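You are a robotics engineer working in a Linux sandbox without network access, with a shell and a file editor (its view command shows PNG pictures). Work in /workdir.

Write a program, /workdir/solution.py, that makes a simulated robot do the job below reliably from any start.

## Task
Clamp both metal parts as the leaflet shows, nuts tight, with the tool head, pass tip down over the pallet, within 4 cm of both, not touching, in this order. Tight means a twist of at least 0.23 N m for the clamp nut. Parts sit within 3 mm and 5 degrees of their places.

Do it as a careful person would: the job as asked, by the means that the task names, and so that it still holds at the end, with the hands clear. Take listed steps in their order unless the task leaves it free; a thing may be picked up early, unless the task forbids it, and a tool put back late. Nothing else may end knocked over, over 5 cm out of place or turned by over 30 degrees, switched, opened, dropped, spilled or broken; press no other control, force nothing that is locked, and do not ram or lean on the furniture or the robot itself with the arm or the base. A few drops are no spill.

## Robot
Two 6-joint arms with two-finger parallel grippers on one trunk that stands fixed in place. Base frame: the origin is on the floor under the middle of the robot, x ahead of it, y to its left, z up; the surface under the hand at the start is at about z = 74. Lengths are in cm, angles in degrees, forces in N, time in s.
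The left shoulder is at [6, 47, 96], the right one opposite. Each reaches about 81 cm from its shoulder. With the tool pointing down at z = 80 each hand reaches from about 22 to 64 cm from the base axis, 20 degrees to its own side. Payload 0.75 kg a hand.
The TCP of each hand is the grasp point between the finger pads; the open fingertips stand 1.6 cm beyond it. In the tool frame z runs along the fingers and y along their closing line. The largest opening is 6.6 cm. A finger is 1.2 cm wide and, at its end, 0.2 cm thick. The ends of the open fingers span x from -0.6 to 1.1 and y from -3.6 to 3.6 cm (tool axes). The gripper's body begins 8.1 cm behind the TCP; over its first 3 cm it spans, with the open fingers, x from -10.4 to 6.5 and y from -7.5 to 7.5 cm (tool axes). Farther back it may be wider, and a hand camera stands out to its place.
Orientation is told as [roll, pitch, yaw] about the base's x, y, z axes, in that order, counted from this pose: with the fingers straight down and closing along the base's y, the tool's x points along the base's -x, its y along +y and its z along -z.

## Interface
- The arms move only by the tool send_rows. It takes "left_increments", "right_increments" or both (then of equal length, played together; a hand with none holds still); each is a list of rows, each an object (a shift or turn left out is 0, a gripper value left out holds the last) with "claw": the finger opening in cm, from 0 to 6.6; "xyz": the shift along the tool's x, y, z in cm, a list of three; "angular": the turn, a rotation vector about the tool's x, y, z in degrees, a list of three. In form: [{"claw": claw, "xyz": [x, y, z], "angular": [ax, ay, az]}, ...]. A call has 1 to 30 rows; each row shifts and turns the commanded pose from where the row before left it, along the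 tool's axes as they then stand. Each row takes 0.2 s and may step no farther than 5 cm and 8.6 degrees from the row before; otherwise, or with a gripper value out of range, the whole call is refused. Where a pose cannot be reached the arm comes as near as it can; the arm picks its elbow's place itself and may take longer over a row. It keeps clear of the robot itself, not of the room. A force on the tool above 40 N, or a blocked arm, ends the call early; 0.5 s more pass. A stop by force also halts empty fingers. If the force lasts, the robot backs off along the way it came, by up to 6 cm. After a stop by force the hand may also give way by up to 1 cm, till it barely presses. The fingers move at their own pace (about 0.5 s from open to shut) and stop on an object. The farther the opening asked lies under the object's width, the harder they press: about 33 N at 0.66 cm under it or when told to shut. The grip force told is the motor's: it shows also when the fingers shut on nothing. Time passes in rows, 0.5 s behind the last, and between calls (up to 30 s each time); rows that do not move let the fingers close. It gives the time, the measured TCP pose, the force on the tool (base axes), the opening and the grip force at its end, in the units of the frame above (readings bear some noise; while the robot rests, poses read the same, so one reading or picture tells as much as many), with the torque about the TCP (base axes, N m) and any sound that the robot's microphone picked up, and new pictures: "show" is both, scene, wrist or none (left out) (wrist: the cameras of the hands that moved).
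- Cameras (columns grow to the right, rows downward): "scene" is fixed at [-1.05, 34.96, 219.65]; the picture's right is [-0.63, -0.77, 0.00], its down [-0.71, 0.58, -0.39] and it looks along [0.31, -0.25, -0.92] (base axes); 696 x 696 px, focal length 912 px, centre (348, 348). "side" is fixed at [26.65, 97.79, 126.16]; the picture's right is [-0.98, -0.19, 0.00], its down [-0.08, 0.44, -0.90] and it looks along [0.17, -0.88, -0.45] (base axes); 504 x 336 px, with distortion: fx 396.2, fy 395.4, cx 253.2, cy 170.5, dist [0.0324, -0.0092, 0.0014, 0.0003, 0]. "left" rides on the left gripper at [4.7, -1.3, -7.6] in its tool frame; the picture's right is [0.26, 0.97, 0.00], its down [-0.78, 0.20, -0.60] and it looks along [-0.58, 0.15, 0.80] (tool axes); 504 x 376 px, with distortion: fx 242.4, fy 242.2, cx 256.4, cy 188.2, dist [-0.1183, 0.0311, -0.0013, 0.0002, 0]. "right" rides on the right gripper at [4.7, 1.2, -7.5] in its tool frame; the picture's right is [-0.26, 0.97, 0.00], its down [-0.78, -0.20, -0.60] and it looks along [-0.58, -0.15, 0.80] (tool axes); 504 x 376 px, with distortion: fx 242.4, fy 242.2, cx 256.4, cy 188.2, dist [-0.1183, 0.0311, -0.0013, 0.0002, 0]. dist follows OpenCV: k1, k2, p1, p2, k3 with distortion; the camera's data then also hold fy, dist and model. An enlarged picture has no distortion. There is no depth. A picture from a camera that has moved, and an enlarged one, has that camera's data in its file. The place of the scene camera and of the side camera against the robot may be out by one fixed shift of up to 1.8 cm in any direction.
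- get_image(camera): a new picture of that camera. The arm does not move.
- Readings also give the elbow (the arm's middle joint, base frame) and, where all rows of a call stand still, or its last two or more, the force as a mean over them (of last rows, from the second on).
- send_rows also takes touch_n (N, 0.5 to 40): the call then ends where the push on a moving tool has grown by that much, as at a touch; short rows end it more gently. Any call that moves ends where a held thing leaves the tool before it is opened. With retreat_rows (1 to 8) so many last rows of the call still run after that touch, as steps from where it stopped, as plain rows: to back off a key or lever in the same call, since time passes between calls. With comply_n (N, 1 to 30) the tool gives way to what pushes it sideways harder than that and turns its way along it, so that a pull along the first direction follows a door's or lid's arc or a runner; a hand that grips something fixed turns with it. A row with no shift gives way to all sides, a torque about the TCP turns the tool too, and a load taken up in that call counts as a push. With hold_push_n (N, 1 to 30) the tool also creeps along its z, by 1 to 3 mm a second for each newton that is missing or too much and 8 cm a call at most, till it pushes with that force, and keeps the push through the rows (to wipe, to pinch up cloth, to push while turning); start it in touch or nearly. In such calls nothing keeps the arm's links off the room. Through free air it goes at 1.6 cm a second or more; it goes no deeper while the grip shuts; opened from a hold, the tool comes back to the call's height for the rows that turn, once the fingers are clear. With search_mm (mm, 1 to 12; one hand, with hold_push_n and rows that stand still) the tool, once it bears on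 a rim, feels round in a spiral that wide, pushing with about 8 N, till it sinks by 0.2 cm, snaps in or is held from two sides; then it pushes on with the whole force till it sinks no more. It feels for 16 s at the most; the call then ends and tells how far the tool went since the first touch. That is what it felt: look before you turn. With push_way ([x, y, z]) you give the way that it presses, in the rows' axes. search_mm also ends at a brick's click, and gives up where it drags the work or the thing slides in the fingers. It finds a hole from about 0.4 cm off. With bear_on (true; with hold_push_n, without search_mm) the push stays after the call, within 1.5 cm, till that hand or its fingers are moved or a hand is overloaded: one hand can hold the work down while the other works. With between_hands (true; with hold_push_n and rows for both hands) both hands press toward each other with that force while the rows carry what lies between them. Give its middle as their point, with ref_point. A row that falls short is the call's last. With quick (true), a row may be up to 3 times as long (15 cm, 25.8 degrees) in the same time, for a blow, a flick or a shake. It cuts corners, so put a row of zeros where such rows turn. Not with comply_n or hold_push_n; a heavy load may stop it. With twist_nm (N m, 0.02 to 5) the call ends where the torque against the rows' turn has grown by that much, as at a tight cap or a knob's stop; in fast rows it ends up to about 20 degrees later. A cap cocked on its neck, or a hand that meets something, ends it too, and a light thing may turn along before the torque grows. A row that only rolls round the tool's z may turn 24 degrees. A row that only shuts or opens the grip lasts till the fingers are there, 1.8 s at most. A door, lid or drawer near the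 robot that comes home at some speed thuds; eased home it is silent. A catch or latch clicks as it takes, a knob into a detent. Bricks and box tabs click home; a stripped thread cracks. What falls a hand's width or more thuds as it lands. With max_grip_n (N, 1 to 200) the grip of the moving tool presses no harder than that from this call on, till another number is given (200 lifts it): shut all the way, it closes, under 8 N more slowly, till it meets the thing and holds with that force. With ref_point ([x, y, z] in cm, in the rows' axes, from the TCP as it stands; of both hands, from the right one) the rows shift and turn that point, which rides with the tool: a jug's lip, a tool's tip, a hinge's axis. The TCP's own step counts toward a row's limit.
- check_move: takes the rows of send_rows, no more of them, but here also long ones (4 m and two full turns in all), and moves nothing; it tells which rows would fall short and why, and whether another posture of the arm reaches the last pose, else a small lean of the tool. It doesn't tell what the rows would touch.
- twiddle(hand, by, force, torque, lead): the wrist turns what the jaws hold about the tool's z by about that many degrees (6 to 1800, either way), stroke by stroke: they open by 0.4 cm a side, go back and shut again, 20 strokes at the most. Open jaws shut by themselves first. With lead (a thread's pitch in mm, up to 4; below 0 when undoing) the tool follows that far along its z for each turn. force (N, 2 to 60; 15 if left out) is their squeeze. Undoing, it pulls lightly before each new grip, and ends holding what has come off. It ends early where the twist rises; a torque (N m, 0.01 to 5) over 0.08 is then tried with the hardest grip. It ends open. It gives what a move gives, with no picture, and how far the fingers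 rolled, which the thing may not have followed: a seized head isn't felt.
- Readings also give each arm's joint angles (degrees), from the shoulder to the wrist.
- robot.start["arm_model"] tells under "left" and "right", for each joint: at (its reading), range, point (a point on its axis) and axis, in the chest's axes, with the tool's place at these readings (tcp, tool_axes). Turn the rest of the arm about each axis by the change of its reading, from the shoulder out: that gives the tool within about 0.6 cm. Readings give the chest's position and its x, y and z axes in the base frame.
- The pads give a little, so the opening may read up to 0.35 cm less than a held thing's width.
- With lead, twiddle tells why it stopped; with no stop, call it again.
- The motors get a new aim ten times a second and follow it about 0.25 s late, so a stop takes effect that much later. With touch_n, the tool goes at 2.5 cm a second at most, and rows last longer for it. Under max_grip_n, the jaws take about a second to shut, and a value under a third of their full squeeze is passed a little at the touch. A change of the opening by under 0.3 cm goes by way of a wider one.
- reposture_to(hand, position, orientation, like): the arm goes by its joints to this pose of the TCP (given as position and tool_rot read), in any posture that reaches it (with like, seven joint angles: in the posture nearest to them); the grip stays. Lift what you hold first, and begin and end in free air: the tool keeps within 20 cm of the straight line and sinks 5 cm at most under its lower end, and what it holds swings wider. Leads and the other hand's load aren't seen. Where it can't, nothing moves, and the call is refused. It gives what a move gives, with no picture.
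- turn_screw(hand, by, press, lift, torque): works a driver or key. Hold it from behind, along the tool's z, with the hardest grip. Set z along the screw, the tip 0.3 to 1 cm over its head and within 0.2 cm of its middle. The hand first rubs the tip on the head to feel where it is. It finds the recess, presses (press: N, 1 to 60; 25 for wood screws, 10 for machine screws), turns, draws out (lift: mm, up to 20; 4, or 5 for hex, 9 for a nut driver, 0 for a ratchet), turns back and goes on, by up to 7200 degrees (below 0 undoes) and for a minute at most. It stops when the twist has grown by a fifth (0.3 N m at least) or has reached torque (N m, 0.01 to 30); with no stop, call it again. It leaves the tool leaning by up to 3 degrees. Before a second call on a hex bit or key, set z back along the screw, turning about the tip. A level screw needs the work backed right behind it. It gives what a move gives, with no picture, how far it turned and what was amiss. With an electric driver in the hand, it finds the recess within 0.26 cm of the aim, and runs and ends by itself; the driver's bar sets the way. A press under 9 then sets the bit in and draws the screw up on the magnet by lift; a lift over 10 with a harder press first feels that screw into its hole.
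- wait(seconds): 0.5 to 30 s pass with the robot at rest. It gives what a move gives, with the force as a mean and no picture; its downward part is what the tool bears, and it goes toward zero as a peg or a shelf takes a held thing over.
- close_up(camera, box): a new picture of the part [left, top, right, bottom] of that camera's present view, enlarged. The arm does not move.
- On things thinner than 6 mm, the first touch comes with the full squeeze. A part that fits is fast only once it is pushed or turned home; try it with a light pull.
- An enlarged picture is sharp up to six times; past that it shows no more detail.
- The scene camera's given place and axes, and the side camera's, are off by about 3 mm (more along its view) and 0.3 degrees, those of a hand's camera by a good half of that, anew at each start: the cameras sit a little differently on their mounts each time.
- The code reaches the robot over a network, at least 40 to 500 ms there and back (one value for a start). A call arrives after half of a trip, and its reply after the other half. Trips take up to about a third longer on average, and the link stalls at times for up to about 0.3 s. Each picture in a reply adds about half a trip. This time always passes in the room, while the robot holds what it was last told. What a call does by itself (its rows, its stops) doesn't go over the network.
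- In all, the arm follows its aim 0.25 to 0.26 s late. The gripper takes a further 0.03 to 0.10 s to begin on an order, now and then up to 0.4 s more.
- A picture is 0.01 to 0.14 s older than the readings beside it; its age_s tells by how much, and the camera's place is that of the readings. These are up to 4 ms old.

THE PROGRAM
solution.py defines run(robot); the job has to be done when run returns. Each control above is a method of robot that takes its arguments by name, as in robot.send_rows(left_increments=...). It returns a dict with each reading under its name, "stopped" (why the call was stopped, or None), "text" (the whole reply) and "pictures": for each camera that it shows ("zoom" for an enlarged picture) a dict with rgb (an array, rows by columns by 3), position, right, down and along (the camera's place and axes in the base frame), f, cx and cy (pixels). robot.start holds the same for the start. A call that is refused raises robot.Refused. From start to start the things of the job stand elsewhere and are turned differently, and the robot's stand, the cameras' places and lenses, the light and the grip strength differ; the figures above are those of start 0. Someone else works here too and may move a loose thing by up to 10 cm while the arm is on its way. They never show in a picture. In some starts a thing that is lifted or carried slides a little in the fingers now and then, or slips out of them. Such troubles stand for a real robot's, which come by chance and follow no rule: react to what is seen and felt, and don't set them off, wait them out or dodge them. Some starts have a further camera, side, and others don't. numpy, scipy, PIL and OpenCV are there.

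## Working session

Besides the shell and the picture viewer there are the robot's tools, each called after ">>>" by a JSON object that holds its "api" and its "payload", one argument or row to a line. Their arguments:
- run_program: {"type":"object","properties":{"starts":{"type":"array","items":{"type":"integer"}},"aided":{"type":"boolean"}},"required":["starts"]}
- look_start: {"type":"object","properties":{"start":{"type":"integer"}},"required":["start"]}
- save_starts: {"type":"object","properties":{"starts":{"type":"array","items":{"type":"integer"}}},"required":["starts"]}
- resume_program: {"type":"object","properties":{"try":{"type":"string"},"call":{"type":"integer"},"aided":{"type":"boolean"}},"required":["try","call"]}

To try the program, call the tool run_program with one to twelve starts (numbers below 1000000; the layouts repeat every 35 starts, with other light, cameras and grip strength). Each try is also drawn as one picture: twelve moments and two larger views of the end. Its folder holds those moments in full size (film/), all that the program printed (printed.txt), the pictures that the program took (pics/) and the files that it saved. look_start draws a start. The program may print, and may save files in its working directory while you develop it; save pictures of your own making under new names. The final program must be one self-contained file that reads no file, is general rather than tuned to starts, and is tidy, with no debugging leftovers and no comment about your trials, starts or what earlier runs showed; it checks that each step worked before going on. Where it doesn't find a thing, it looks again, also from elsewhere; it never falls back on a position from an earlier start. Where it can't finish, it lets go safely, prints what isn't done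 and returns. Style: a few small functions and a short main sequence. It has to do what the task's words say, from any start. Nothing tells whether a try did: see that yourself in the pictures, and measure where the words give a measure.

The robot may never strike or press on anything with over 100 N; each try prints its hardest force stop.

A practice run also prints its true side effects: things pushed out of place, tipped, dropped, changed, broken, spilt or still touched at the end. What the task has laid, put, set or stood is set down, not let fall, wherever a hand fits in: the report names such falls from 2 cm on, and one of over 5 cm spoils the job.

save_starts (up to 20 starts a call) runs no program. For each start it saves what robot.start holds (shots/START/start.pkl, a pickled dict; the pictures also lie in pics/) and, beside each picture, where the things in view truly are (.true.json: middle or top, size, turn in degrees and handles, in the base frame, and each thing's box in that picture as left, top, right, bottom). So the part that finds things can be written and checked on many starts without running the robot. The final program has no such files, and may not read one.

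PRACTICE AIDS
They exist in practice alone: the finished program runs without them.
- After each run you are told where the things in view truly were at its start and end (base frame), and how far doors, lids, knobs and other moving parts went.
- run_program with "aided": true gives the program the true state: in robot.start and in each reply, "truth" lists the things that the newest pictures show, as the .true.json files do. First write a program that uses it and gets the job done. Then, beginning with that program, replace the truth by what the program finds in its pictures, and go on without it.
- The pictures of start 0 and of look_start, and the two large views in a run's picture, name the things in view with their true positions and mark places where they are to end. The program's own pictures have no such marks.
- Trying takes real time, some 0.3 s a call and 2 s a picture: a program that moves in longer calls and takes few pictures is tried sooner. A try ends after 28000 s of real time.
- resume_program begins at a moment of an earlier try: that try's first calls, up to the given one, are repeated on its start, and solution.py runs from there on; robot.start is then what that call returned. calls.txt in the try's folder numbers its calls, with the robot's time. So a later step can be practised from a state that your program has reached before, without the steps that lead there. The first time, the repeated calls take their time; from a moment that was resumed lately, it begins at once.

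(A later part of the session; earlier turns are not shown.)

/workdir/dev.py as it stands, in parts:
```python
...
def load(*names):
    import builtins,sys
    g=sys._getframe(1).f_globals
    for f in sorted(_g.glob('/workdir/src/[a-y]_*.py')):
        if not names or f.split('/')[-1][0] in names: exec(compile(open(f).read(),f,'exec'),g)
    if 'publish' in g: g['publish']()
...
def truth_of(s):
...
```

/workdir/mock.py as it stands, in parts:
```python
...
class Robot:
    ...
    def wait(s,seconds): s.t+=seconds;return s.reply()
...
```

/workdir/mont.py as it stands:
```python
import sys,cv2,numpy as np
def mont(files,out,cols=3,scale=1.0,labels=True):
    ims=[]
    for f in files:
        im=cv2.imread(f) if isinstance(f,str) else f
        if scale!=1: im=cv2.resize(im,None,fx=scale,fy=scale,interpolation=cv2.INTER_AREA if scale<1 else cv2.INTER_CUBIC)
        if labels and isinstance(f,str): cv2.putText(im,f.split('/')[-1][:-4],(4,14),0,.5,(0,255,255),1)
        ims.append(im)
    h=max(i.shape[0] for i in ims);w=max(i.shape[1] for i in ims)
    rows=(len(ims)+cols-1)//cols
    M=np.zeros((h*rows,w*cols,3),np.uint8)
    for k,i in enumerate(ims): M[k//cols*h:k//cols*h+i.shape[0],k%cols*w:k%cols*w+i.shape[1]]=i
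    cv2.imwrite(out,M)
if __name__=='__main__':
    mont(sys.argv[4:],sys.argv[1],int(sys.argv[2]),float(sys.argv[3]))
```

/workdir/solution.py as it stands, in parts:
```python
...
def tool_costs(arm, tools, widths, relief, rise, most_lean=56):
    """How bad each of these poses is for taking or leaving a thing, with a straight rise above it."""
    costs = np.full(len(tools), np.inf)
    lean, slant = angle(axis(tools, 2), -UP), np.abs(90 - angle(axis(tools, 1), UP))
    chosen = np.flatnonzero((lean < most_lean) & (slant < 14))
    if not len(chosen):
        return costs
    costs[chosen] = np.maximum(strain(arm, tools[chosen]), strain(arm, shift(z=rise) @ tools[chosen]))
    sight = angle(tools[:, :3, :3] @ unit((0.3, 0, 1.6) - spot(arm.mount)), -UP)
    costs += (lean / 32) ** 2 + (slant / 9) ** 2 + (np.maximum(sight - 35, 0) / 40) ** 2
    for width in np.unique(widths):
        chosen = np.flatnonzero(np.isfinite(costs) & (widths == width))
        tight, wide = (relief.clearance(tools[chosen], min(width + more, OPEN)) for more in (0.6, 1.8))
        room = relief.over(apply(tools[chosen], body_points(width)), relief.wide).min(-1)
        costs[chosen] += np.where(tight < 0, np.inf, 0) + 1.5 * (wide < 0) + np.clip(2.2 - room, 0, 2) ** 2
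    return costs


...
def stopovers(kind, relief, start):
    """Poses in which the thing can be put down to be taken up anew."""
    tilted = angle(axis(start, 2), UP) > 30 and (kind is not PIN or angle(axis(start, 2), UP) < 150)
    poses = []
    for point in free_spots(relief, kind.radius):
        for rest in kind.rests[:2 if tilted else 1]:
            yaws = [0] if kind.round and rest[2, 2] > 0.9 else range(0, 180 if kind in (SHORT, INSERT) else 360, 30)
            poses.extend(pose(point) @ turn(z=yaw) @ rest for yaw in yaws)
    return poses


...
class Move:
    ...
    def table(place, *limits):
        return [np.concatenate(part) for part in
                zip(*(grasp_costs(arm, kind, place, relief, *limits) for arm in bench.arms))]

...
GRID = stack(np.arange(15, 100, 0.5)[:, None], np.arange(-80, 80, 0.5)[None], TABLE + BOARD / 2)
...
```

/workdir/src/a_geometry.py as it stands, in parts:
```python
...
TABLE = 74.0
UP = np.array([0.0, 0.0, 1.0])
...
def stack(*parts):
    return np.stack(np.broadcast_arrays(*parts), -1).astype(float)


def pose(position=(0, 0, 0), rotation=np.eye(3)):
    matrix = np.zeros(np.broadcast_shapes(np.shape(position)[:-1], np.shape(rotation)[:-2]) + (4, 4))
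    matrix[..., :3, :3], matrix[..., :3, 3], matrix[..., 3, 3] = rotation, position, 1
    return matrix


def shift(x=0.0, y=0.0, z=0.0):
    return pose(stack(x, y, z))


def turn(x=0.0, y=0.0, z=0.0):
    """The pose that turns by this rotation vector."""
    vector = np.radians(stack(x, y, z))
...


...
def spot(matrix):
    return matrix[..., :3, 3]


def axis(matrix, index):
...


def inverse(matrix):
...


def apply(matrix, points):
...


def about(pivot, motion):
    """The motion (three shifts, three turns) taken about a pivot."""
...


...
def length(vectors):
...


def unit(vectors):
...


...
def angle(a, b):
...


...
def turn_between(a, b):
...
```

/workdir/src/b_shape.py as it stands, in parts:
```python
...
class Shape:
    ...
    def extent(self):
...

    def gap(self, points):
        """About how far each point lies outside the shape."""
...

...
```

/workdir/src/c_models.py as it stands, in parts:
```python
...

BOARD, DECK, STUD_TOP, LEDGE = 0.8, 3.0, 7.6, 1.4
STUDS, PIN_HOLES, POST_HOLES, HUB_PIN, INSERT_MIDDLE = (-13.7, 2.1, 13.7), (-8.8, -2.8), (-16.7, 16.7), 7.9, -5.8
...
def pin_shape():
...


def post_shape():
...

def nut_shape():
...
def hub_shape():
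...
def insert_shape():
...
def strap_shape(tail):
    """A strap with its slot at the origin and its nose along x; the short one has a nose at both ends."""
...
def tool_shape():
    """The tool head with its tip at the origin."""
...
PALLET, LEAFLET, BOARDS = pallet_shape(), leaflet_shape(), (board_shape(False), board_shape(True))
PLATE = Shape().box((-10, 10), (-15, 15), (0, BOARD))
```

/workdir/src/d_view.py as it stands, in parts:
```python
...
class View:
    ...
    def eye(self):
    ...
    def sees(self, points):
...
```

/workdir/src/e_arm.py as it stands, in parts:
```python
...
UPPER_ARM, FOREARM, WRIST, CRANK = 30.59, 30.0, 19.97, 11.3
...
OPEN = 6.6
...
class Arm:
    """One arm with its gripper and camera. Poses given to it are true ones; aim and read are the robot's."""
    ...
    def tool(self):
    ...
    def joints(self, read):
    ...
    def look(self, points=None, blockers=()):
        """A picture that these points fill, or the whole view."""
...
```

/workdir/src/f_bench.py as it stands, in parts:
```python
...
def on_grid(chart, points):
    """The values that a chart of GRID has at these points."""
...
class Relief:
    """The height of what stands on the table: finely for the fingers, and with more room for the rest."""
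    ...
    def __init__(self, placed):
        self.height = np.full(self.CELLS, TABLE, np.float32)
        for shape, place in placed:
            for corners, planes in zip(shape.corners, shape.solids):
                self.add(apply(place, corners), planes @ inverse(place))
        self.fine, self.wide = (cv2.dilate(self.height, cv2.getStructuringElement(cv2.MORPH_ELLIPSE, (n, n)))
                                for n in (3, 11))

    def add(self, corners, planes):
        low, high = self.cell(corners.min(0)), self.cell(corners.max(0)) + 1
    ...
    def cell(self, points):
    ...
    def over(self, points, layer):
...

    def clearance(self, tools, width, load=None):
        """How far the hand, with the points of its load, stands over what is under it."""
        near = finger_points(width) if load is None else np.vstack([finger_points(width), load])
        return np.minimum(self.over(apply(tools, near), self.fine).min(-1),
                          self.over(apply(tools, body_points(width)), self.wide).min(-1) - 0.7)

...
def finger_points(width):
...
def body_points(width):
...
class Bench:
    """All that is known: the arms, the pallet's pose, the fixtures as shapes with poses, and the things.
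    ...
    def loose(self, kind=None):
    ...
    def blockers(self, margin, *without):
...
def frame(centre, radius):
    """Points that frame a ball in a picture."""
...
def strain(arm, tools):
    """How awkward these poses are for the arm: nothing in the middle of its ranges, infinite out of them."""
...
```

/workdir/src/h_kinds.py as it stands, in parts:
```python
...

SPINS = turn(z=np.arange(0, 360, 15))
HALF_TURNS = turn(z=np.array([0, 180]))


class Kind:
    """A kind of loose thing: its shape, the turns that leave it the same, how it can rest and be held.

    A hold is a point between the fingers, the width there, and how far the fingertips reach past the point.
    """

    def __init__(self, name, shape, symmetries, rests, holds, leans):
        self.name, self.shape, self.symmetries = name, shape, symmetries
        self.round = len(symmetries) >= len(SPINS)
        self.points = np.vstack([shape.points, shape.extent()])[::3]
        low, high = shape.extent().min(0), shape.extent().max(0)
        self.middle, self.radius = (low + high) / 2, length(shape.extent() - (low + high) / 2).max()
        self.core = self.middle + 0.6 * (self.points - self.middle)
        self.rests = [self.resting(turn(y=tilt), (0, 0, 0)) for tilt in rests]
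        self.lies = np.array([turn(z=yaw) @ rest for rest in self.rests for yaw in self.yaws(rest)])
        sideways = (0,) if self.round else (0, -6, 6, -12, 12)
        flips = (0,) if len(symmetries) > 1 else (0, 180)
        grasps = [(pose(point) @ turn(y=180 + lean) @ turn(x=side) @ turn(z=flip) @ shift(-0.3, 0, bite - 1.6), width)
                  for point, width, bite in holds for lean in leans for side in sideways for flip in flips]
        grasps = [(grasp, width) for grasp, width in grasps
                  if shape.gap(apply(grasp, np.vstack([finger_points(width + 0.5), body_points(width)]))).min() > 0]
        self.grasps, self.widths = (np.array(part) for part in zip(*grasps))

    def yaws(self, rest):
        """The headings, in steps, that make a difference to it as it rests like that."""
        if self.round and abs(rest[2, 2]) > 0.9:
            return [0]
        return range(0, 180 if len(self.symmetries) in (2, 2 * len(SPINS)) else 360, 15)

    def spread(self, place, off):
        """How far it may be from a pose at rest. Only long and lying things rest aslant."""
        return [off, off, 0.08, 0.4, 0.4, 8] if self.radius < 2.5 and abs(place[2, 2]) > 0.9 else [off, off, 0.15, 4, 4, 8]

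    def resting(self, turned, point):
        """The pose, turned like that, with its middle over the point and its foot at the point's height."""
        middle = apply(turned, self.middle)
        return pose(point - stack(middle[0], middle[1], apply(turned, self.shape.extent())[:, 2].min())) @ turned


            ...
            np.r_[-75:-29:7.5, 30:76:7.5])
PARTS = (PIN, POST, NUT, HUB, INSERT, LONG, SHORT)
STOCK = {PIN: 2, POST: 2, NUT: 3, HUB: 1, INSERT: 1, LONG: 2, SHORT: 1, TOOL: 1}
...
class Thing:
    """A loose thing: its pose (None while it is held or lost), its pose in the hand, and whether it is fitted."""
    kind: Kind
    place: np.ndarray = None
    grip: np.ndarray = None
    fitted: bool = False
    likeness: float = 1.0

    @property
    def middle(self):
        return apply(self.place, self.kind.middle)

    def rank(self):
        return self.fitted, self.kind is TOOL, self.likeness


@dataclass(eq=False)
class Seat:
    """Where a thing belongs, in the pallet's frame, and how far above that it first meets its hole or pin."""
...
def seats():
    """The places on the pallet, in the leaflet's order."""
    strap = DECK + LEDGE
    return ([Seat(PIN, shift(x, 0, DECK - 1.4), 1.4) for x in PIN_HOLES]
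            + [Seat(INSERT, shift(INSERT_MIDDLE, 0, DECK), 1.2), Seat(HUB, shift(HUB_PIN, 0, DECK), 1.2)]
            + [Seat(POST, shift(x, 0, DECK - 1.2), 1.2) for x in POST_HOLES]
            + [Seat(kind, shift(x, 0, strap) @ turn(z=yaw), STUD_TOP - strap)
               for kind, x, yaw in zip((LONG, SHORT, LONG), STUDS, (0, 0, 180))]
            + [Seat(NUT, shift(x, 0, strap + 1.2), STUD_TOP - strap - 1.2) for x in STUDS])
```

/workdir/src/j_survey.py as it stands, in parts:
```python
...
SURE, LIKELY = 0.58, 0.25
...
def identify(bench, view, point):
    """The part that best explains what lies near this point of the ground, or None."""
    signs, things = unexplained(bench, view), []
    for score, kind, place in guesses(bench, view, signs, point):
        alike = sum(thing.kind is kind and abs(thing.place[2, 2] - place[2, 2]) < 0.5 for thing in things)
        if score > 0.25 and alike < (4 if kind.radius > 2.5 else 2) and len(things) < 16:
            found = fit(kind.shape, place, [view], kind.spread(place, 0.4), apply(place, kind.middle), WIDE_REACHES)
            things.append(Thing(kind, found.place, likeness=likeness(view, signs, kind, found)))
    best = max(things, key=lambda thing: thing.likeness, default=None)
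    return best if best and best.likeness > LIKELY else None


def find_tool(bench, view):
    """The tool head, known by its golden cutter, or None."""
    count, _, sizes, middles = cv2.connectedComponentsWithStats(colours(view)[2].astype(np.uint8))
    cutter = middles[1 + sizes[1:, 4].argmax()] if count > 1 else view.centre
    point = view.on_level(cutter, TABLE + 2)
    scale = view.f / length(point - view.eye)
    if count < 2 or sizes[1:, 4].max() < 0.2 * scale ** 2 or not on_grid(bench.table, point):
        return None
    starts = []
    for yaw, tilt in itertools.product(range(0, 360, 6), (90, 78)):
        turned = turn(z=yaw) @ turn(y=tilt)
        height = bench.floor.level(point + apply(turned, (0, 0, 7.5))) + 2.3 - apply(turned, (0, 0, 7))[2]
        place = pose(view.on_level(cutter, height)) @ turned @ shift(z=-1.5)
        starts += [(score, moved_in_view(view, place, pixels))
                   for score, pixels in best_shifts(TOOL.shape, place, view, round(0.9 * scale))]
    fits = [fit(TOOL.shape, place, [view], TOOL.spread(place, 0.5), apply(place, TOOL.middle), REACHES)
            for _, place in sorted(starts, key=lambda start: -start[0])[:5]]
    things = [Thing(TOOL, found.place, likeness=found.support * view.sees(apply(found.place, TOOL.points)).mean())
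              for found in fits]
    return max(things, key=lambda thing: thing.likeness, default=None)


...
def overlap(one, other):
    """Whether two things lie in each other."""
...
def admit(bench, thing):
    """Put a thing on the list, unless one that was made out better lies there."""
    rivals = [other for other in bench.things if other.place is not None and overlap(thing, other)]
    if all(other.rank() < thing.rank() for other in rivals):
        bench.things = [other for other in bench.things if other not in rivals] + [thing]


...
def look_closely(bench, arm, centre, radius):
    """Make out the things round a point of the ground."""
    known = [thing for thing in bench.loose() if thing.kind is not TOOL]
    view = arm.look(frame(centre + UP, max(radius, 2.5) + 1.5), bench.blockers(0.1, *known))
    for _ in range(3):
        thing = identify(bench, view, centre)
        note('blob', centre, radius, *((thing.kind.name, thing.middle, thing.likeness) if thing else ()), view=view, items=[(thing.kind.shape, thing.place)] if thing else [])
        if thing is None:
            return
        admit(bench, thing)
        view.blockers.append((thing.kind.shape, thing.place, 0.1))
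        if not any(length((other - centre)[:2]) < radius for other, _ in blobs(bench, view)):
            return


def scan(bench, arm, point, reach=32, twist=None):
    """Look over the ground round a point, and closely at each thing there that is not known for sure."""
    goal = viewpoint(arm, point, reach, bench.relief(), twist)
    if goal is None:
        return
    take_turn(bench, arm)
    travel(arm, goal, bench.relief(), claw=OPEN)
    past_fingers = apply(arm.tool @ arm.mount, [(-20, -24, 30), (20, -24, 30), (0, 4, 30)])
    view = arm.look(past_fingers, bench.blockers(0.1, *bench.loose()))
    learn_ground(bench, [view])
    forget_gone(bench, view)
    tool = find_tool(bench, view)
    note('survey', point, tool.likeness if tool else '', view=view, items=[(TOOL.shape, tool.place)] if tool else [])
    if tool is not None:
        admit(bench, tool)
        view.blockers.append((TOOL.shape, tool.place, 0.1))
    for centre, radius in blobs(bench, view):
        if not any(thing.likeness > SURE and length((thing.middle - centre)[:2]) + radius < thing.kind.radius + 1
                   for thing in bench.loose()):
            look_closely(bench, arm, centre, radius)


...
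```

View /workdir/view/a.png

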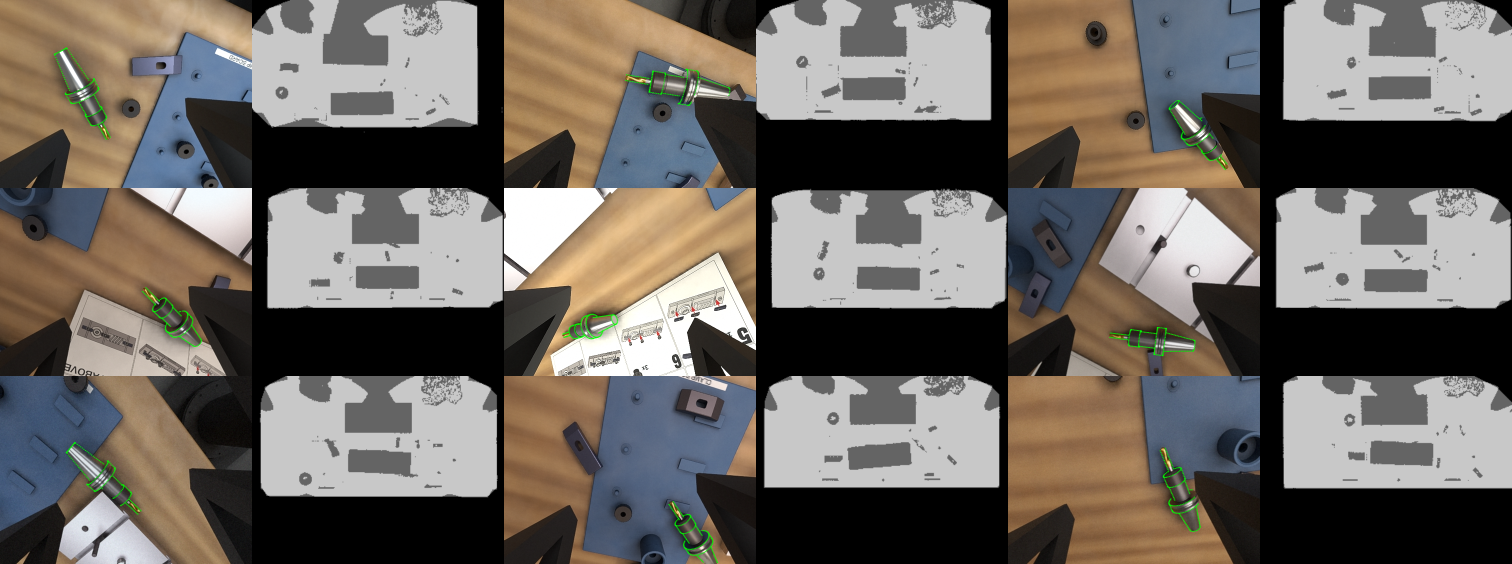

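```bash
cd /workdir; python3 - <<'EOF'
s=open('src/h_kinds.py').read()
old=s[s.index("SPINS = turn"):s.index("    def yaws(self")]
s=s.replace(old,'''SPINS = turn(z=np.arange(0, 360, 15))
HALF_TURNS = turn(z=np.array([0, 180]))
PINCH = np.array([0.3, 0.0, 1.2])
SLANTS = np.array([0, -8, 8, -16, 16, -24, 24])
SLANTED = about(PINCH, stack(0, 0, 0, SLANTS, 0, 0))


class Kind:
    """A kind of loose thing: its shape, the turns that leave it the same, how it can rest and be held.

    A hold is a point between the fingers, the width there, and how far the fingertips reach past the point;
    the first is the best. Each gives a grasp for each lean. A grasp may begin aslant, as the fingers square it.
    """

    def __init__(self, name, shape, symmetries, rests, holds, leans):
        self.name, self.shape, self.symmetries = name, shape, symmetries
        self.round = len(symmetries) >= len(SPINS)
        self.points = np.vstack([shape.points, shape.extent()])[::3]
        low, high = shape.extent().min(0), shape.extent().max(0)
        self.middle, self.radius = (low + high) / 2, length(shape.extent() - (low + high) / 2).max()
        self.core = self.middle + 0.6 * (self.points - self.middle)
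        self.rests = [self.resting(turn(y=tilt)) for tilt in rests]
        self.lies = np.array([turn(z=yaw) @ rest for rest in self.rests for yaw in self.yaws(rest)])
        grasps = [(pose(point) @ turn(y=180 + lean) @ turn(z=flip) @ shift(-PINCH[0], 0, bite - 1.6), width, rank > 0)
                  for rank, (point, width, bite) in enumerate(holds) for lean in leans
                  for flip in ((0,) if len(symmetries) > 1 else (0, 180))]
        grasps = [grasp for grasp in grasps if self.fits(grasp[0], grasp[1] + 0.5)]
        self.grasps, self.widths, second_best = (np.array(part) for part in zip(*grasps))
        fitting = [[self.fits(grasp @ slanted, width + 1) for slanted in SLANTED] for grasp, width, _ in grasps]
        self.costs = np.where(fitting, second_best[:, None] + (SLANTS / 10) ** 2, np.inf)

    def fits(self, grasp, opening):
        return self.shape.gap(apply(grasp, np.vstack([finger_points(opening), body_points(opening)]))).min() > 0

''')
old=s[s.index("    def resting(self"):s.index("PARTS = (")]
s=s.replace(old,'''    def resting(self, turned):
        """The pose, turned like that, with its foot on the level of the origin and its middle over that."""
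        middle = apply(turned, self.middle)
        return shift(-middle[0], -middle[1], -apply(turned, self.shape.extent())[:, 2].min()) @ turned


ANY_LEAN, UPRIGHT = np.arange(-180, 180, 7.5), np.arange(-52.5, 53, 7.5)
PIN = Kind('dowel pin', pin_shape(), np.vstack([SPINS, shift(z=2.6) @ turn(y=180) @ SPINS]), (0, 90),
           [((0, 0, 2.0), 1.2, 0.25)], np.arange(-90, 91, 7.5))
POST = Kind('heel post', post_shape(), SPINS, (0, 90, 180), [((0, 0, 1.9), 2.2, 0.3), ((0, 0, 0.5), 1.0, 0.2)], ANY_LEAN)
NUT = Kind('clamp nut', nut_shape(), SPINS, (0, 90, 180), [((0, 0, 2.0), 2.8, 0.5), ((0, 0, 0.6), 1.7, 0.3)], ANY_LEAN)
HUB = Kind('hub blank', hub_shape(), SPINS, (0,), [((0, 0, 2.6), 5.2, 0.5)], UPRIGHT)
INSERT = Kind('tread insert', insert_shape(), HALF_TURNS, (0,), [((x, 0, 1.3), 5.4, 0.5) for x in (0, -1, 1)], UPRIGHT)
LONG = Kind('long strap', strap_shape(4.1), np.eye(4)[None], (0,),
            [((x, 0, 0.6), 2.4, 0.25) for x in (-0.6, -2.6, 1.1)], UPRIGHT)
SHORT = Kind('short strap', strap_shape(2.9), HALF_TURNS, (0,), [((x, 0, 0.6), 2.4, 0.25) for x in (0, -1.2, 1.2)], UPRIGHT)
TOOL = Kind('tool head', tool_shape(), SPINS, (90,), [((0, 0, 8.95), 4.6, 0.8)], np.r_[-90:-29:7.5, 30:91:7.5])
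''')
s=s.replace('''    likeness: float = 1.0
''','''    likeness: float = 1.0
    misses: list = field(default_factory=list)
''').replace('''
    def rank(self):
        return self.fitted, self.kind is TOOL, self.likeness
''','').replace('''its pose in the hand, and whether it is fitted."""''','''its pose in the hand, whether it is fitted, how
    well it was made out, and the tool's poses that failed to take it."""''')
s=s.replace("Seat(NUT, shift(x, 0, strap + 1.2), STUD_TOP - strap - 1.2)","Seat(NUT, shift(x, 0, THREAD_START), STUD_TOP - THREAD_START)")
open('src/h_kinds.py','w').write(s)
s=open('src/c_models.py').read()
s=s.replace("BOARD, DECK, STUD_TOP, LEDGE = 0.8, 3.0, 7.6, 1.4","BOARD, DECK, STUD_TOP, LEDGE, THREAD_START, THREAD_END = 0.8, 3.0, 7.6, 1.4, 6.35, 5.6")
open('src/c_models.py','w').write(s)
s=open('src/j_survey.py').read()
s=s.replace('''    rivals = [other for other in bench.things if other.place is not None and overlap(thing, other)]
    if all(other.rank() < thing.rank() for other in rivals):
''','''    rivals = [other for other in bench.things
              if other.place is not None and (overlap(thing, other) or thing.kind is other.kind is TOOL)]
    if all(other.likeness < thing.likeness and not other.fitted for other in rivals):
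''').replace("likeness=found.support * view.sees(apply(found.place, TOOL.points)).mean())","likeness=1.5 * found.support * view.sees(apply(found.place, TOOL.points)).mean())")
s=s.replace('''        admit(bench, tool)
        view.blockers.append((TOOL.shape, tool.place, 0.1))
''','''        admit(bench, tool)
        view.blockers += [(TOOL.shape, tool.place, 0.1)] if tool.likeness > SURE else []
''').replace("known = [thing for thing in bench.loose() if thing.kind is not TOOL]\n    view = arm.look(frame(centre + UP, max(radius, 2.5) + 1.5), bench.blockers(0.1, *known))",
"doubtful = [thing for thing in bench.loose() if thing.kind is not TOOL or thing.likeness < SURE]\n    view = arm.look(frame(centre + UP, max(radius, 2.5) + 1.5), bench.blockers(0.1, *doubtful))")
open('src/j_survey.py','w').write(s)
EOF
cat > src/i_plan.py <<'EOF'


# ---------------------------------------------------------------- choosing hands, grasps and stops on the way

MOVE_COST = 3.0


def tool_costs(arm, tools, widths, relief, rise=4.0, most_lean=56):
    """How bad each of these poses is for taking or leaving a thing, with a straight rise above it."""
    costs = np.full(len(tools), np.inf)
    lean, slant = angle(axis(tools, 2), -UP), np.abs(90 - angle(axis(tools, 1), UP))
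    span = length(apply(tools, (0, 0, -WRIST)) - arm.shoulder)
    chosen = np.flatnonzero((lean < most_lean) & (slant < 28) & (span < UPPER_ARM + FOREARM + 1))
    if not len(chosen):
        return costs
    costs[chosen] = np.maximum(strain(arm, tools[chosen]), strain(arm, shift(z=rise) @ tools[chosen]))
    sight = angle(tools[:, :3, :3] @ unit(PINCH - spot(arm.mount)), -UP)
    costs += (lean / 32) ** 2 + (slant / 14) ** 2 + (np.maximum(sight - 35, 0) / 40) ** 2
    for width in np.unique(widths):
        chosen = np.flatnonzero(np.isfinite(costs) & (widths == width))
        tight, wide = (relief.clearance(tools[chosen], min(width + more, OPEN)) for more in (0.6, 1.8))
        room = relief.over(apply(tools[chosen], body_points(width)), relief.wide).min(-1)
        costs[chosen] += (np.where(tight < 0, np.inf, 0) + 1.5 * (wide < 0) + np.clip(2.2 - room, 0, 2) ** 2
                          + np.abs(arm.joints(tools[chosen])[:, 5]) / 600)
    return costs


@dataclass
class Goal:
    """The poses that a thing is to be brought to in one grasp, the free rise over them, and the most lean."""
    places: list
    rise: float = 4.0
    most_lean: float = 56


def leaving_costs(bench, kind, goal, relief):
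    """For each arm and grasp: the least cost of holding the thing at the goal."""
    widths = np.repeat(kind.widths, len(kind.symmetries))
    costs = [np.max([tool_costs(arm, (place @ kind.symmetries @ kind.grasps[:, None]).reshape(-1, 4, 4), widths,
                                relief, goal.rise, goal.most_lean) for place in goal.places], 0) for arm in bench.arms]
    return np.reshape(costs, (-1, len(kind.symmetries))).min(1)


def taking_costs(bench, thing, relief):
    """For each arm and grasp: the least cost of taking the thing where it lies, and the tool's pose for that."""
    kind = thing.kind
    tools = thing.place @ kind.symmetries @ kind.grasps[:, None, None] @ SLANTED[:, None]
    tools = tools.reshape(len(kind.grasps), -1, 4, 4)
    widths = np.repeat(kind.widths, tools.shape[1])
    costs = np.repeat(kind.costs, len(kind.symmetries), 1)
    for missed in thing.misses:
        costs += 3 * np.exp(-(turn_between(missed, tools) / 30) ** 2)
    costs = np.vstack([costs + tool_costs(arm, tools.reshape(-1, 4, 4), widths, relief).reshape(costs.shape)
                       for arm in bench.arms])
    return costs.min(1), tools[np.arange(len(costs)) % len(tools), costs.argmin(1)]


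def free_spots(bench, relief, radius, middle=(38, 0), count=10):
    """Roomy spots on the table or on a board, first those near the middle."""
    cells = np.stack(np.meshgrid(*map(np.arange, relief.CELLS), indexing='ij'), -1)
    points = np.dstack([relief.CORNER + relief.STEP * cells, relief.height])
    bare = on_grid(cv2.morphologyEx(bench.bare.astype(np.uint8), cv2.MORPH_CLOSE, np.ones((7, 7))) & bench.table, points)
    flats = (bare & (np.abs(relief.height - level) < 0.2) for level in (TABLE, TABLE + BOARD))
    room = sum(cv2.distanceTransform(flat, cv2.DIST_L2, 5) for flat in flats)[::2, ::2].ravel() * relief.STEP
    points = points[::2, ::2].reshape(-1, 3)
    worth = np.minimum(room - radius, 3) - length((points[:, :2] - middle) * (0.12, 0.2))
    worth[(room < radius + 0.8) | (points[:, 0] > 64) | (np.abs(points[:, 1]) > 60)] = -np.inf
    spots = []
    while len(spots) < count and np.isfinite(worth.max()):
        spots.append(points[worth.argmax()])
        worth[length(points - spots[-1]) < 3.5 + len(spots)] = -np.inf
    return spots


def stopovers(bench, kind, relief, lying, *where):
    """Poses in which the thing can be put down to be taken up anew."""
    return [pose(point) @ turn(z=yaw) @ rest for point in free_spots(bench, relief, min(kind.radius, 5), *where)
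            for rest in kind.rests[:2 if lying else 1] for yaw in kind.yaws(rest)[::2]
            if relief.over(apply(pose(point) @ turn(z=yaw) @ rest, kind.points), relief.wide).min() > -0.1]


@dataclass
class Move:
    """One carry: the arm, the tool's pose for taking, the width it grips, and the stopover (None for the goal)."""
    cost: float
    arm: Arm
    tool: np.ndarray
    width: float
    stopover: np.ndarray


def plan_move(bench, thing, goal):
    """The first carry of the cheapest series that brings the thing to the goal."""
    kind, relief = thing.kind, bench.relief(thing)
    taking, tools = taking_costs(bench, thing, relief)
    onward = leaving_costs(bench, kind, goal, relief)
    targets = [None] * len(onward)
    if (taking + onward).min() > MOVE_COST + taking.min() + onward.min():
        upright = (thing.place @ kind.symmetries)[:, 2, 2].max() > 0.8
        poses = stopovers(bench, kind, relief, not upright)
        costs = np.reshape([leaving_costs(bench, kind, Goal([place]), relief) for place in poses], (-1, len(onward)))
        for _ in range(3 if poses else 0):
            via = costs + (costs + np.tile(kind.costs[:, 0], 2) + onward).min(1)[:, None] + MOVE_COST
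            targets = [poses[k] if better else old
                       for k, better, old in zip(via.argmin(0), via.min(0) < onward, targets)]
            onward = np.minimum(onward, via.min(0))
    best = np.argmin(taking + onward)
    return Move((taking + onward)[best], bench.arms[best // len(kind.grasps)], tools[best],
                kind.widths[best % len(kind.grasps)], targets[best])


def seat_goal(bench, seat):
    return Goal([bench.pallet @ seat.place], seat.entry + 3, 47)


def pass_goal(bench):
    """The tool head's poses just over the two metal parts."""
    return Goal([bench.pallet @ shift(x, 0, DECK + 3.8 + 1.4) for x in (INSERT_MIDDLE, HUB_PIN)], 3, 85)
EOF
cat > /tmp/plan.py <<'EOF'
from dev import *
load()
import time,os,sys
K={k.name:k for k in STOCK}
class R: pass
def bench_of(s):
    r=R();r.start=pickle.load(open(f'shots/{s}/start.pkl','rb'))
    bench=Bench([Arm(r,'left'),Arm(r,'right')]);T=truth_of(s)
    pal=[o for o in T if o['name']=='pallet'][0];P=pose((*pal['centre'][:2],74))@turn(z=pal['yaw']);bench.pallet=P;bench.fixtures=[(PALLET,P)]
    edge=29.5 if pal['centre'][0]>46 else 24.5 if pal['centre'][0]>38.5 else 19.5
    leaf=shift(edge+39.5,pal['centre'][1],74);seen=[]
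    if os.path.exists(f'runs/999_start{s}/bench.pkl'):
        B=pickle.load(open(f'runs/999_start{s}/bench.pkl','rb'));D=P@inverse(B['pallet']);leaf=D@[p for i,p in B['fixtures'] if i==1][0];seen=[(n,D@p) for n,p,l in B['things']]
    bench.fixtures.append((LEAFLET,leaf))
    for o in T:
        if o['name'] in K:
            k=K[o['name']];tilt=o['tilt'] if o['tilt']>45 else 0
            p=pose(o['centre'])@turn(z=o['yaw']+90*(45<tilt<135))@turn(y=tilt)@pose(-k.middle)
            for n,q in seen:
                if n==k.name and (45<tilt<135 or not k.round) and length(apply(q,k.middle)-o['centre'])<1.5: p=q
            bench.things.append(Thing(k,p))
        elif 'board' in o['name']:
            p=pose((*o['centre'][:2],74))@turn(z=o['yaw']);bench.fixtures+=[(PLATE,p),(BOARDS[o['name'][0]=='c'],p)]
    bench.table[:]=(GRID[...,0]>edge)&(abs(GRID[...,1])<66);bench.bare=bench.table>0;bench.floor=Relief(bench.fixtures)
    return bench
def job(s):
    bench=bench_of(s);out=[];t0=time.time()
    for seat in seats()+[None]:
        kind=seat.kind if seat else TOOL;goal=seat_goal(bench,seat) if seat else pass_goal(bench);txt=''
        for n in range(5):
            if not bench.loose(kind): txt+='none';break
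            m,t=min(((plan_move(bench,t,goal),t) for t in bench.loose(kind)),key=lambda p:p[0].cost)
            if not np.isfinite(m.cost): txt+=f'INF{t.middle[:2].round().astype(int).tolist()}({taking_costs(bench,t,bench.relief(t))[0].min():.0f},{leaving_costs(bench,kind,goal,bench.relief(t)).min():.0f})';m.stopover=None
            elif n==0: txt+=f'{m.cost:.0f}'
            if m.stopover is None:
                if seat: t.place,t.fitted=goal.places[0],True
                break
            t.place=m.stopover;txt+='+'
        out.append(kind.name.split()[-1][:3]+':'+txt)
    print(s,' '.join(out),f'{time.time()-t0:.0f}s',flush=True)
if __name__!='lib':
  ids=list(map(int,os.environ['S'].split())) if 'S' in os.environ else list(range(20))
  if os.fork():
    for s in ids[::2]: job(s)
    os.wait()
  else:
    for s in ids[1::2]: job(s)
    os._exit(0)
EOF
mv src/k_handle.py /tmp/k_old.py; python3 - < /tmp/plan.py
```

```text
1 pin:0 pin:INF[61, 21](inf,0) ins:0 bla:1 pos:0 pos:3+ str:9+ str:2 str:INF[37, -44](inf,0) nut:2 nut:0 nut:0 hea:5 2s
0 pin:0 pin:0 ins:0 bla:1 pos:0 pos:4+ str:1 str:1 str:0 nut:3+ nut:1 nut:0 hea:10+ 4s
3 pin:0 pin:2 ins:1 bla:10+ pos:0 pos:3+ str:1 str:0 str:0 nut:1 nut:0 nut:0 hea:7 2s
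2 pin:0 pin:0 ins:1 bla:0 pos:1 pos:0 str:0 str:2 str:INF[60, -20](inf,0) nut:0 nut:2 nut:3+ hea:5 2s
4 pin:0 pin:0 ins:0 bla:1 pos:0 pos:3+ str:0 str:1 str:1 nut:3+ nut:1 nut:1 hea:INF[56, 4](inf,1) 3s
5 pin:0 pin:0 ins:0 bla:1 pos:0 pos:9+ str:4+ str:7 str:INF[54, -12](inf,0) nut:3+ nut:1 nut:16+ hea:5 12s
6 pin:0 pin:1 ins:2 bla:3+ pos:0 pos:6+ str:2 str:2 str:1 nut:1 nut:0 nut:15+ hea:6 8s
7 pin:0 pin:2 ins:1 bla:3+ pos:0 pos:4+ str:3+ str:0 str:INF[56, -6](inf,0) nut:2 nut:0 nut:2 hea:INF[61, -11](inf,1) 2s
8 pin:0 pin:0 ins:0 bla:2 pos:0 pos:3+ str:3+ str:0 str:0 nut:3+ nut:0 nut:0 hea:5 4s
9 pin:0 pin:8+ ins:0 bla:3+ pos:0 pos:7+ str:4+ str:0 str:INF[59, -35](inf,0) nut:2 nut:0 nut:0 hea:13+ 4s
10 pin:0 pin:0 ins:0 bla:5 pos:0 pos:3+ str:4+ str:INF[50, -32](inf,0) str:INF[58, -8](inf,0) nut:2 nut:0 nut:1 hea:6 3s
12 pin:0 pin:1 ins:1 bla:3+ pos:1 pos:3 str:1 str:1 str:0 nut:1 nut:0 nut:0 hea:4 1s
11 pin:0 pin:0 ins:0 bla:1 pos:0 pos:3+ str:3+ str:1 str:0 nut:3+ nut:1 nut:0 hea:4 4s
14 pin:0 pin:0 ins:0 bla:0 pos:0 pos:3+ str:0 str:17+ str:1 nut:0 nut:3 nut:4 hea:4 3s
13 pin:0 pin:1 ins:1 bla:3+ pos:0 pos:3+ str:3+ str:6 str:0 nut:3+ nut:1 nut:2 hea:14+ 5s
16 pin:0 pin:0 ins:0 bla:2 pos:0 pos:3+ str:3+ str:8+ str:1 nut:3+ nut:2 nut:0 hea:5 5s
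15 pin:0 pin:0 ins:0 bla:3 pos:0 pos:3+ str:INF[56, -37](inf,0) str:INF[57, -25](inf,0) str:INF[58, -12](inf,0) nut:3+ nut:0 nut:0 hea:4 3s
17 pin:0 pin:INF[62, 1](inf,0) ins:0 bla:4 pos:0 pos:3+ str:6+ str:3 str:INF[66, -32](inf,0) nut:0 nut:1 nut:1 hea:9 2s
18 pin:0 pin:3 ins:0 bla:3+ pos:0 pos:4+ str:3+ str:1 str:3 nut:3+ nut:1 nut:1 hea:9 4s
19 pin:1 pin:11 ins:5 bla:7+ pos:1 pos:1 str:6+ str:4 str:8 nut:1 nut:0 nut:0 hea:11+ 3s
```

```bash
cd /workdir; cat > /tmp/d.py <<'EOF'
__name__='lib'
exec(open('/tmp/plan.py').read().split("if __name__!='lib'")[0])
ims=[]
for s,c in ((1,(61,21)),(1,(37,-44)),(2,(60,-20)),(4,(56,4)),(5,(54,-12)),(7,(56,-6)),(7,(61,-11)),(9,(59,-35)),(10,(50,-32)),(10,(58,-8)),(15,(56,-37)),(15,(57,-25)),(15,(58,-12)),(17,(62,1)),(17,(66,-32))):
    bench=bench_of(s);t=min(bench.things,key=lambda t:length(t.middle[:2]-c));k=t.kind;rel=bench.relief(t)
    tools=(t.place@k.symmetries@k.grasps[:,None,None]@SLANTED[:,None]).reshape(len(k.grasps),-1,4,4);ok=np.isfinite(np.repeat(k.costs,len(k.symmetries),1)).ravel();W=np.repeat(k.widths,tools.shape[1]);tools=tools.reshape(-1,4,4)
    ok&=(angle(axis(tools,2),-UP)<56)
    st=np.minimum(*[np.maximum(strain(a,tools),strain(a,shift(z=4)@tools)) for a in bench.arms]);ok&=np.isfinite(st)
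    if ok.any():
        w=W[ok][0]+.6;f=rel.over(apply(tools[ok],finger_points(w)),rel.fine).min(-1);b=rel.over(apply(tools[ok],body_points(w)),rel.wide).min(-1)-.7;i=np.minimum(f,b).argmax()
        print(s,k.name,t.middle.round(1),'tilt',round(angle(t.place[:3,2],UP)),ok.sum(),'finger',f[i].round(2),'body',b[i].round(2),'lean',angle(axis(tools[ok][i],2),-UP).round())
    else: print(s,k.name,'no reach')
    R0=bench.relief();cc=R0.cell(t.middle);h=np.pad(R0.height,60,mode='edge')[cc[0]:cc[0]+120,cc[1]:cc[1]+120][::-1,::-1]
    im=cv2.applyColorMap(np.clip((h-74)*45,0,255).astype(np.uint8),cv2.COLORMAP_TURBO);im=cv2.resize(im,(240,240),interpolation=0);cv2.putText(im,f'{s} {k.name}',(2,12),0,.45,(255,255,255));ims.append(im)
mont(ims,'view/a.png',5,labels=False)
EOF
python3 - < /tmp/d.py
```

```text
1 dowel pin [61.3 21.1 75.3] tilt 0 846 finger -1.14 body 0.48 lean 53.0
1 long strap [ 36.6 -44.1  74.6] tilt 0 368 finger -0.09 body 3.39 lean 16.0
2 long strap [ 60.1 -19.5  74.3] tilt 2 224 finger -0.0 body 1.32 lean 2.0
4 tool head [55.7  3.9 76.1] tilt 79 198 finger 0.85 body 0.83 lean 40.0
5 long strap [ 54.4 -11.8  74.3] tilt 1 243 finger -0.01 body 0.96 lean 9.0
7 long strap [56.2 -6.3 74.2] tilt 0 142 finger -0.12 body 0.56 lean 15.0
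7 tool head no reach
9 long strap [ 59.1 -34.5  74.8] tilt 3 382 finger -0.51 body 2.59 lean 21.0
10 short strap [ 49.6 -32.3  75. ] tilt 4 456 finger -0.37 body -0.12 lean 33.0
10 long strap [58.4 -7.7 73.9] tilt 7 143 finger -0.44 body -0.49 lean 28.0
15 long strap [ 56.4 -37.4  74.8] tilt 1 487 finger -0.24 body 4.0 lean 1.0
15 short strap [ 57.1 -25.   75.1] tilt 1 277 finger -0.39 body 3.61 lean 16.0
15 long strap [ 58.2 -12.1  74.2] tilt 2 179 finger -0.21 body 2.09 lean 9.0
17 dowel pin [62.2  0.9 75.3] tilt 0 35 finger 1.47 body -0.04 lean 45.0
17 long strap [ 65.7 -32.3  74.5] tilt 8 108 finger -0.03 body 0.54 lean 10.0
```

View /workdir/view/a.png

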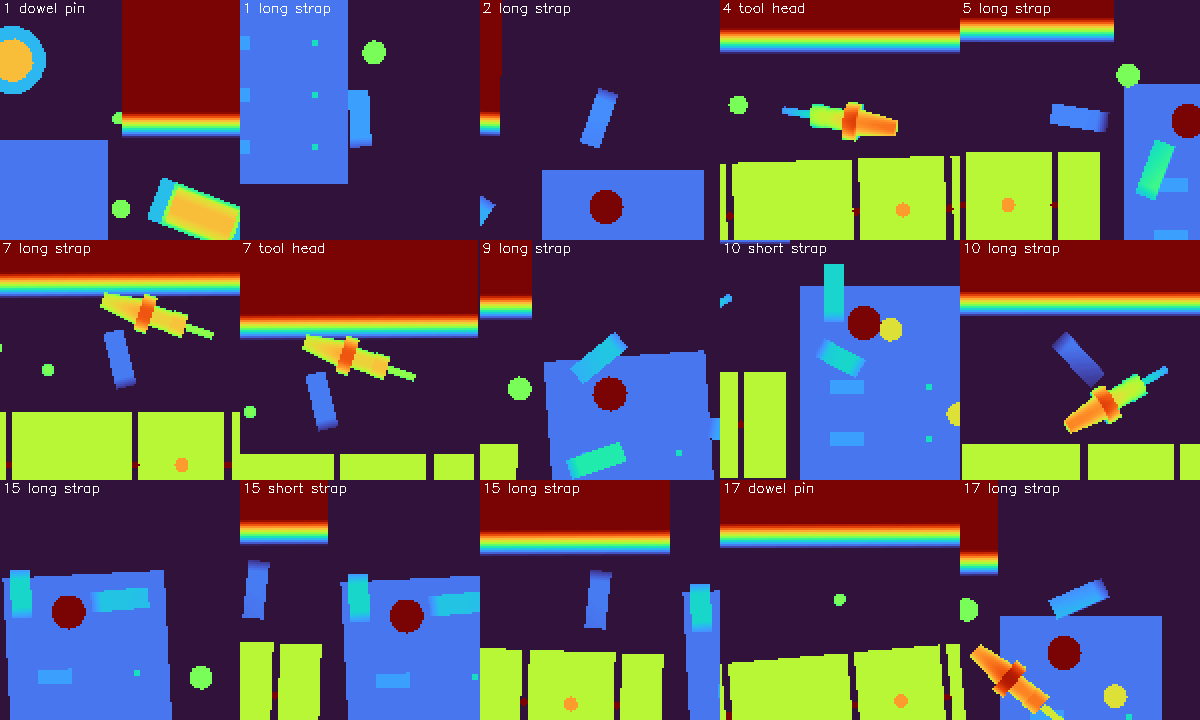

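```bash
cd /workdir; python3 - <<'EOF'
s=open('src/h_kinds.py').read()
s=s.replace("[((x, 0, 0.6), 2.4, 0.25) for x in (-0.6, -2.6, 1.1)], UPRIGHT)","strap_holds(-0.6, -2.6, 1.1), UPRIGHT)").replace("(0,),\n            strap_holds","(0,), strap_holds")
s=s.replace("[((x, 0, 0.6), 2.4, 0.25) for x in (0, -1.2, 1.2)]","strap_holds(0, -1.2, 1.2)")
s=s.replace("np.r_[-90:-29:7.5, 30:91:7.5])","ANY_LEAN)")
s=s.replace('''ANY_LEAN, UPRIGHT =''','''def strap_holds(*places):
    return [((x, 0, z), 2.4, bite) for z, bite in ((0.6, 0.25), (0.9, 0.15)) for x in places]


ANY_LEAN, UPRIGHT =''')
s=s.replace("width, rank > 0)","width, rank ** 0.7)").replace("second_best","ranks").replace("the first is the best.","the best come first.")
open('src/h_kinds.py','w').write(s)
s=open('src/i_plan.py').read()
s=s.replace("(slant < 28)","(slant < 36)")
s=s.replace('''        costs[chosen] += (np.where(tight < 0, np.inf, 0) + 1.5 * (wide < 0) + np.clip(2.2 - room, 0, 2) ** 2
                          + np.abs(arm.joints(tools[chosen])[:, 5]) / 600)
''','''        costs[chosen] += np.select([tight < -0.6, tight < 0], [np.inf, 4 - 40 * tight]) + 1.5 * (wide < 0)
        costs[chosen] += np.clip(2.2 - room, 0, 2) ** 2 + np.abs(arm.joints(tools[chosen])[:, 5]) / 600
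''')
s=s.replace('''    kind, relief = thing.kind, bench.relief(thing)
    taking,''','''    kind, relief = thing.kind, bench.relief(thing)
    thing.place = shift(z=bench.floor.settling(apply(thing.place, kind.points))) @ thing.place
    taking,''')
open('src/i_plan.py','w').write(s)
s=open('src/f_bench.py').read()
s=s.replace('''                                for n in (3, 11))
''','''                                for n in (3, 11))
        self.sure = cv2.erode(self.height, np.ones((5, 5)))
''').replace('''    def clearance(self, tools, width, load=None):
        """How far the hand, with the points of its load, stands over what is under it."""
        near = finger_points(width) if load is None else np.vstack([finger_points(width), load])
        return np.minimum(self.over(apply(tools, near), self.fine).min(-1),
''','''    def settling(self, points):
        """How far these points have to rise so that they neither float nor lie in the ground."""
        ground = np.minimum([self.sure, self.wide], TABLE + DECK)
        return np.clip(0, *(-self.over(points, layer).min() for layer in ground))

    def clearance(self, tools, width):
        """How far the hand stands over what is under it."""
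        return np.minimum(self.over(apply(tools, finger_points(width)), self.fine).min(-1),
''')
open('src/f_bench.py','w').write(s)
s=open('src/j_survey.py').read()
s=s.replace('''    best = max(things, key=lambda thing: thing.likeness, default=None)
    return best if best and best.likeness > LIKELY else None
''','''    best = max(things, key=lambda thing: thing.likeness, default=None)
    if best is None or best.likeness < LIKELY:
        return None
    ray = best.middle - view.eye
    best.place = pose(ray / ray[2] * bench.floor.settling(apply(best.place, best.kind.points))) @ best.place
    return best
''')
open('src/j_survey.py','w').write(s)
EOF
python3 - < /tmp/plan.py
```

```text
1 pin:0 pin:INF[61, 21](inf,0) ins:0 bla:1 pos:0 pos:3+ str:4 str:2 str:3 nut:2 nut:0 nut:0 hea:5 3s
0 pin:0 pin:0 ins:0 bla:1 pos:0 pos:4+ str:1 str:1 str:0 nut:3+ nut:1 nut:0 hea:10+ 4s
3 pin:0 pin:2 ins:1 bla:10+ pos:0 pos:3+ str:1 str:0 str:0 nut:1 nut:0 nut:0 hea:7 2s
2 pin:0 pin:0 ins:1 bla:0 pos:1 pos:0 str:0 str:2 str:6+ nut:0 nut:2 nut:3+ hea:5 3s
4 pin:0 pin:0 ins:0 bla:1 pos:0 pos:3+ str:0 str:1 str:1 nut:3+ nut:1 nut:1 hea:13+ 4s
6 pin:0 pin:1 ins:2 bla:3+ pos:0 pos:6+ str:2 str:1 str:0 nut:1 nut:0 nut:15+ hea:6 8s
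5 pin:0 pin:0 ins:0 bla:1 pos:0 pos:9+ str:4+ str:8 str:1 nut:3+ nut:1 nut:16+ hea:5 16s
8 pin:0 pin:0 ins:0 bla:2 pos:0 pos:3+ str:3+ str:0 str:0 nut:3+ nut:0 nut:0 hea:5 4s
7 pin:0 pin:2 ins:1 bla:3+ pos:0 pos:4+ str:3+ str:0 str:3 nut:2 nut:0 nut:2 hea:13+ 5s
10 pin:0 pin:0 ins:0 bla:5 pos:0 pos:3+ str:4+ str:6 str:4 nut:2 nut:0 nut:1 hea:6 4s
12 pin:0 pin:1 ins:1 bla:3+ pos:1 pos:3 str:1 str:1 str:0 nut:1 nut:0 nut:0 hea:4 2s
9 pin:0 pin:5 ins:0 bla:3+ pos:0 pos:7+ str:3+ str:0 str:5 nut:2 nut:0 nut:0 hea:13+ 4s
14 pin:0 pin:0 ins:0 bla:0 pos:0 pos:3+ str:0 str:14+ str:1 nut:0 nut:3 nut:4 hea:4 3s
11 pin:0 pin:0 ins:0 bla:1 pos:0 pos:3+ str:3+ str:1 str:0 nut:3+ nut:1 nut:0 hea:4 5s
16 pin:0 pin:0 ins:0 bla:2 pos:0 pos:3+ str:3+ str:8+ str:1 nut:3+ nut:2 nut:0 hea:5 5s
13 pin:0 pin:1 ins:1 bla:3+ pos:0 pos:3+ str:3+ str:6 str:0 nut:3+ nut:1 nut:2 hea:10+ 5s
18 pin:0 pin:3 ins:0 bla:3+ pos:0 pos:4+ str:3+ str:1 str:3 nut:3+ nut:1 nut:1 hea:9 4s
15 pin:0 pin:0 ins:0 bla:3 pos:0 pos:3+ str:3+ str:8 str:2 nut:3+ nut:0 nut:0 hea:4 4s
17 pin:0 pin:17 ins:0 bla:4 pos:0 pos:3+ str:4+ str:2 str:6 nut:0 nut:1 nut:1 hea:9 4s
19 pin:1 pin:11 ins:5 bla:7+ pos:1 pos:1 str:5+ str:2 str:0 nut:1 nut:0 nut:0 hea:9+ 5s
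```

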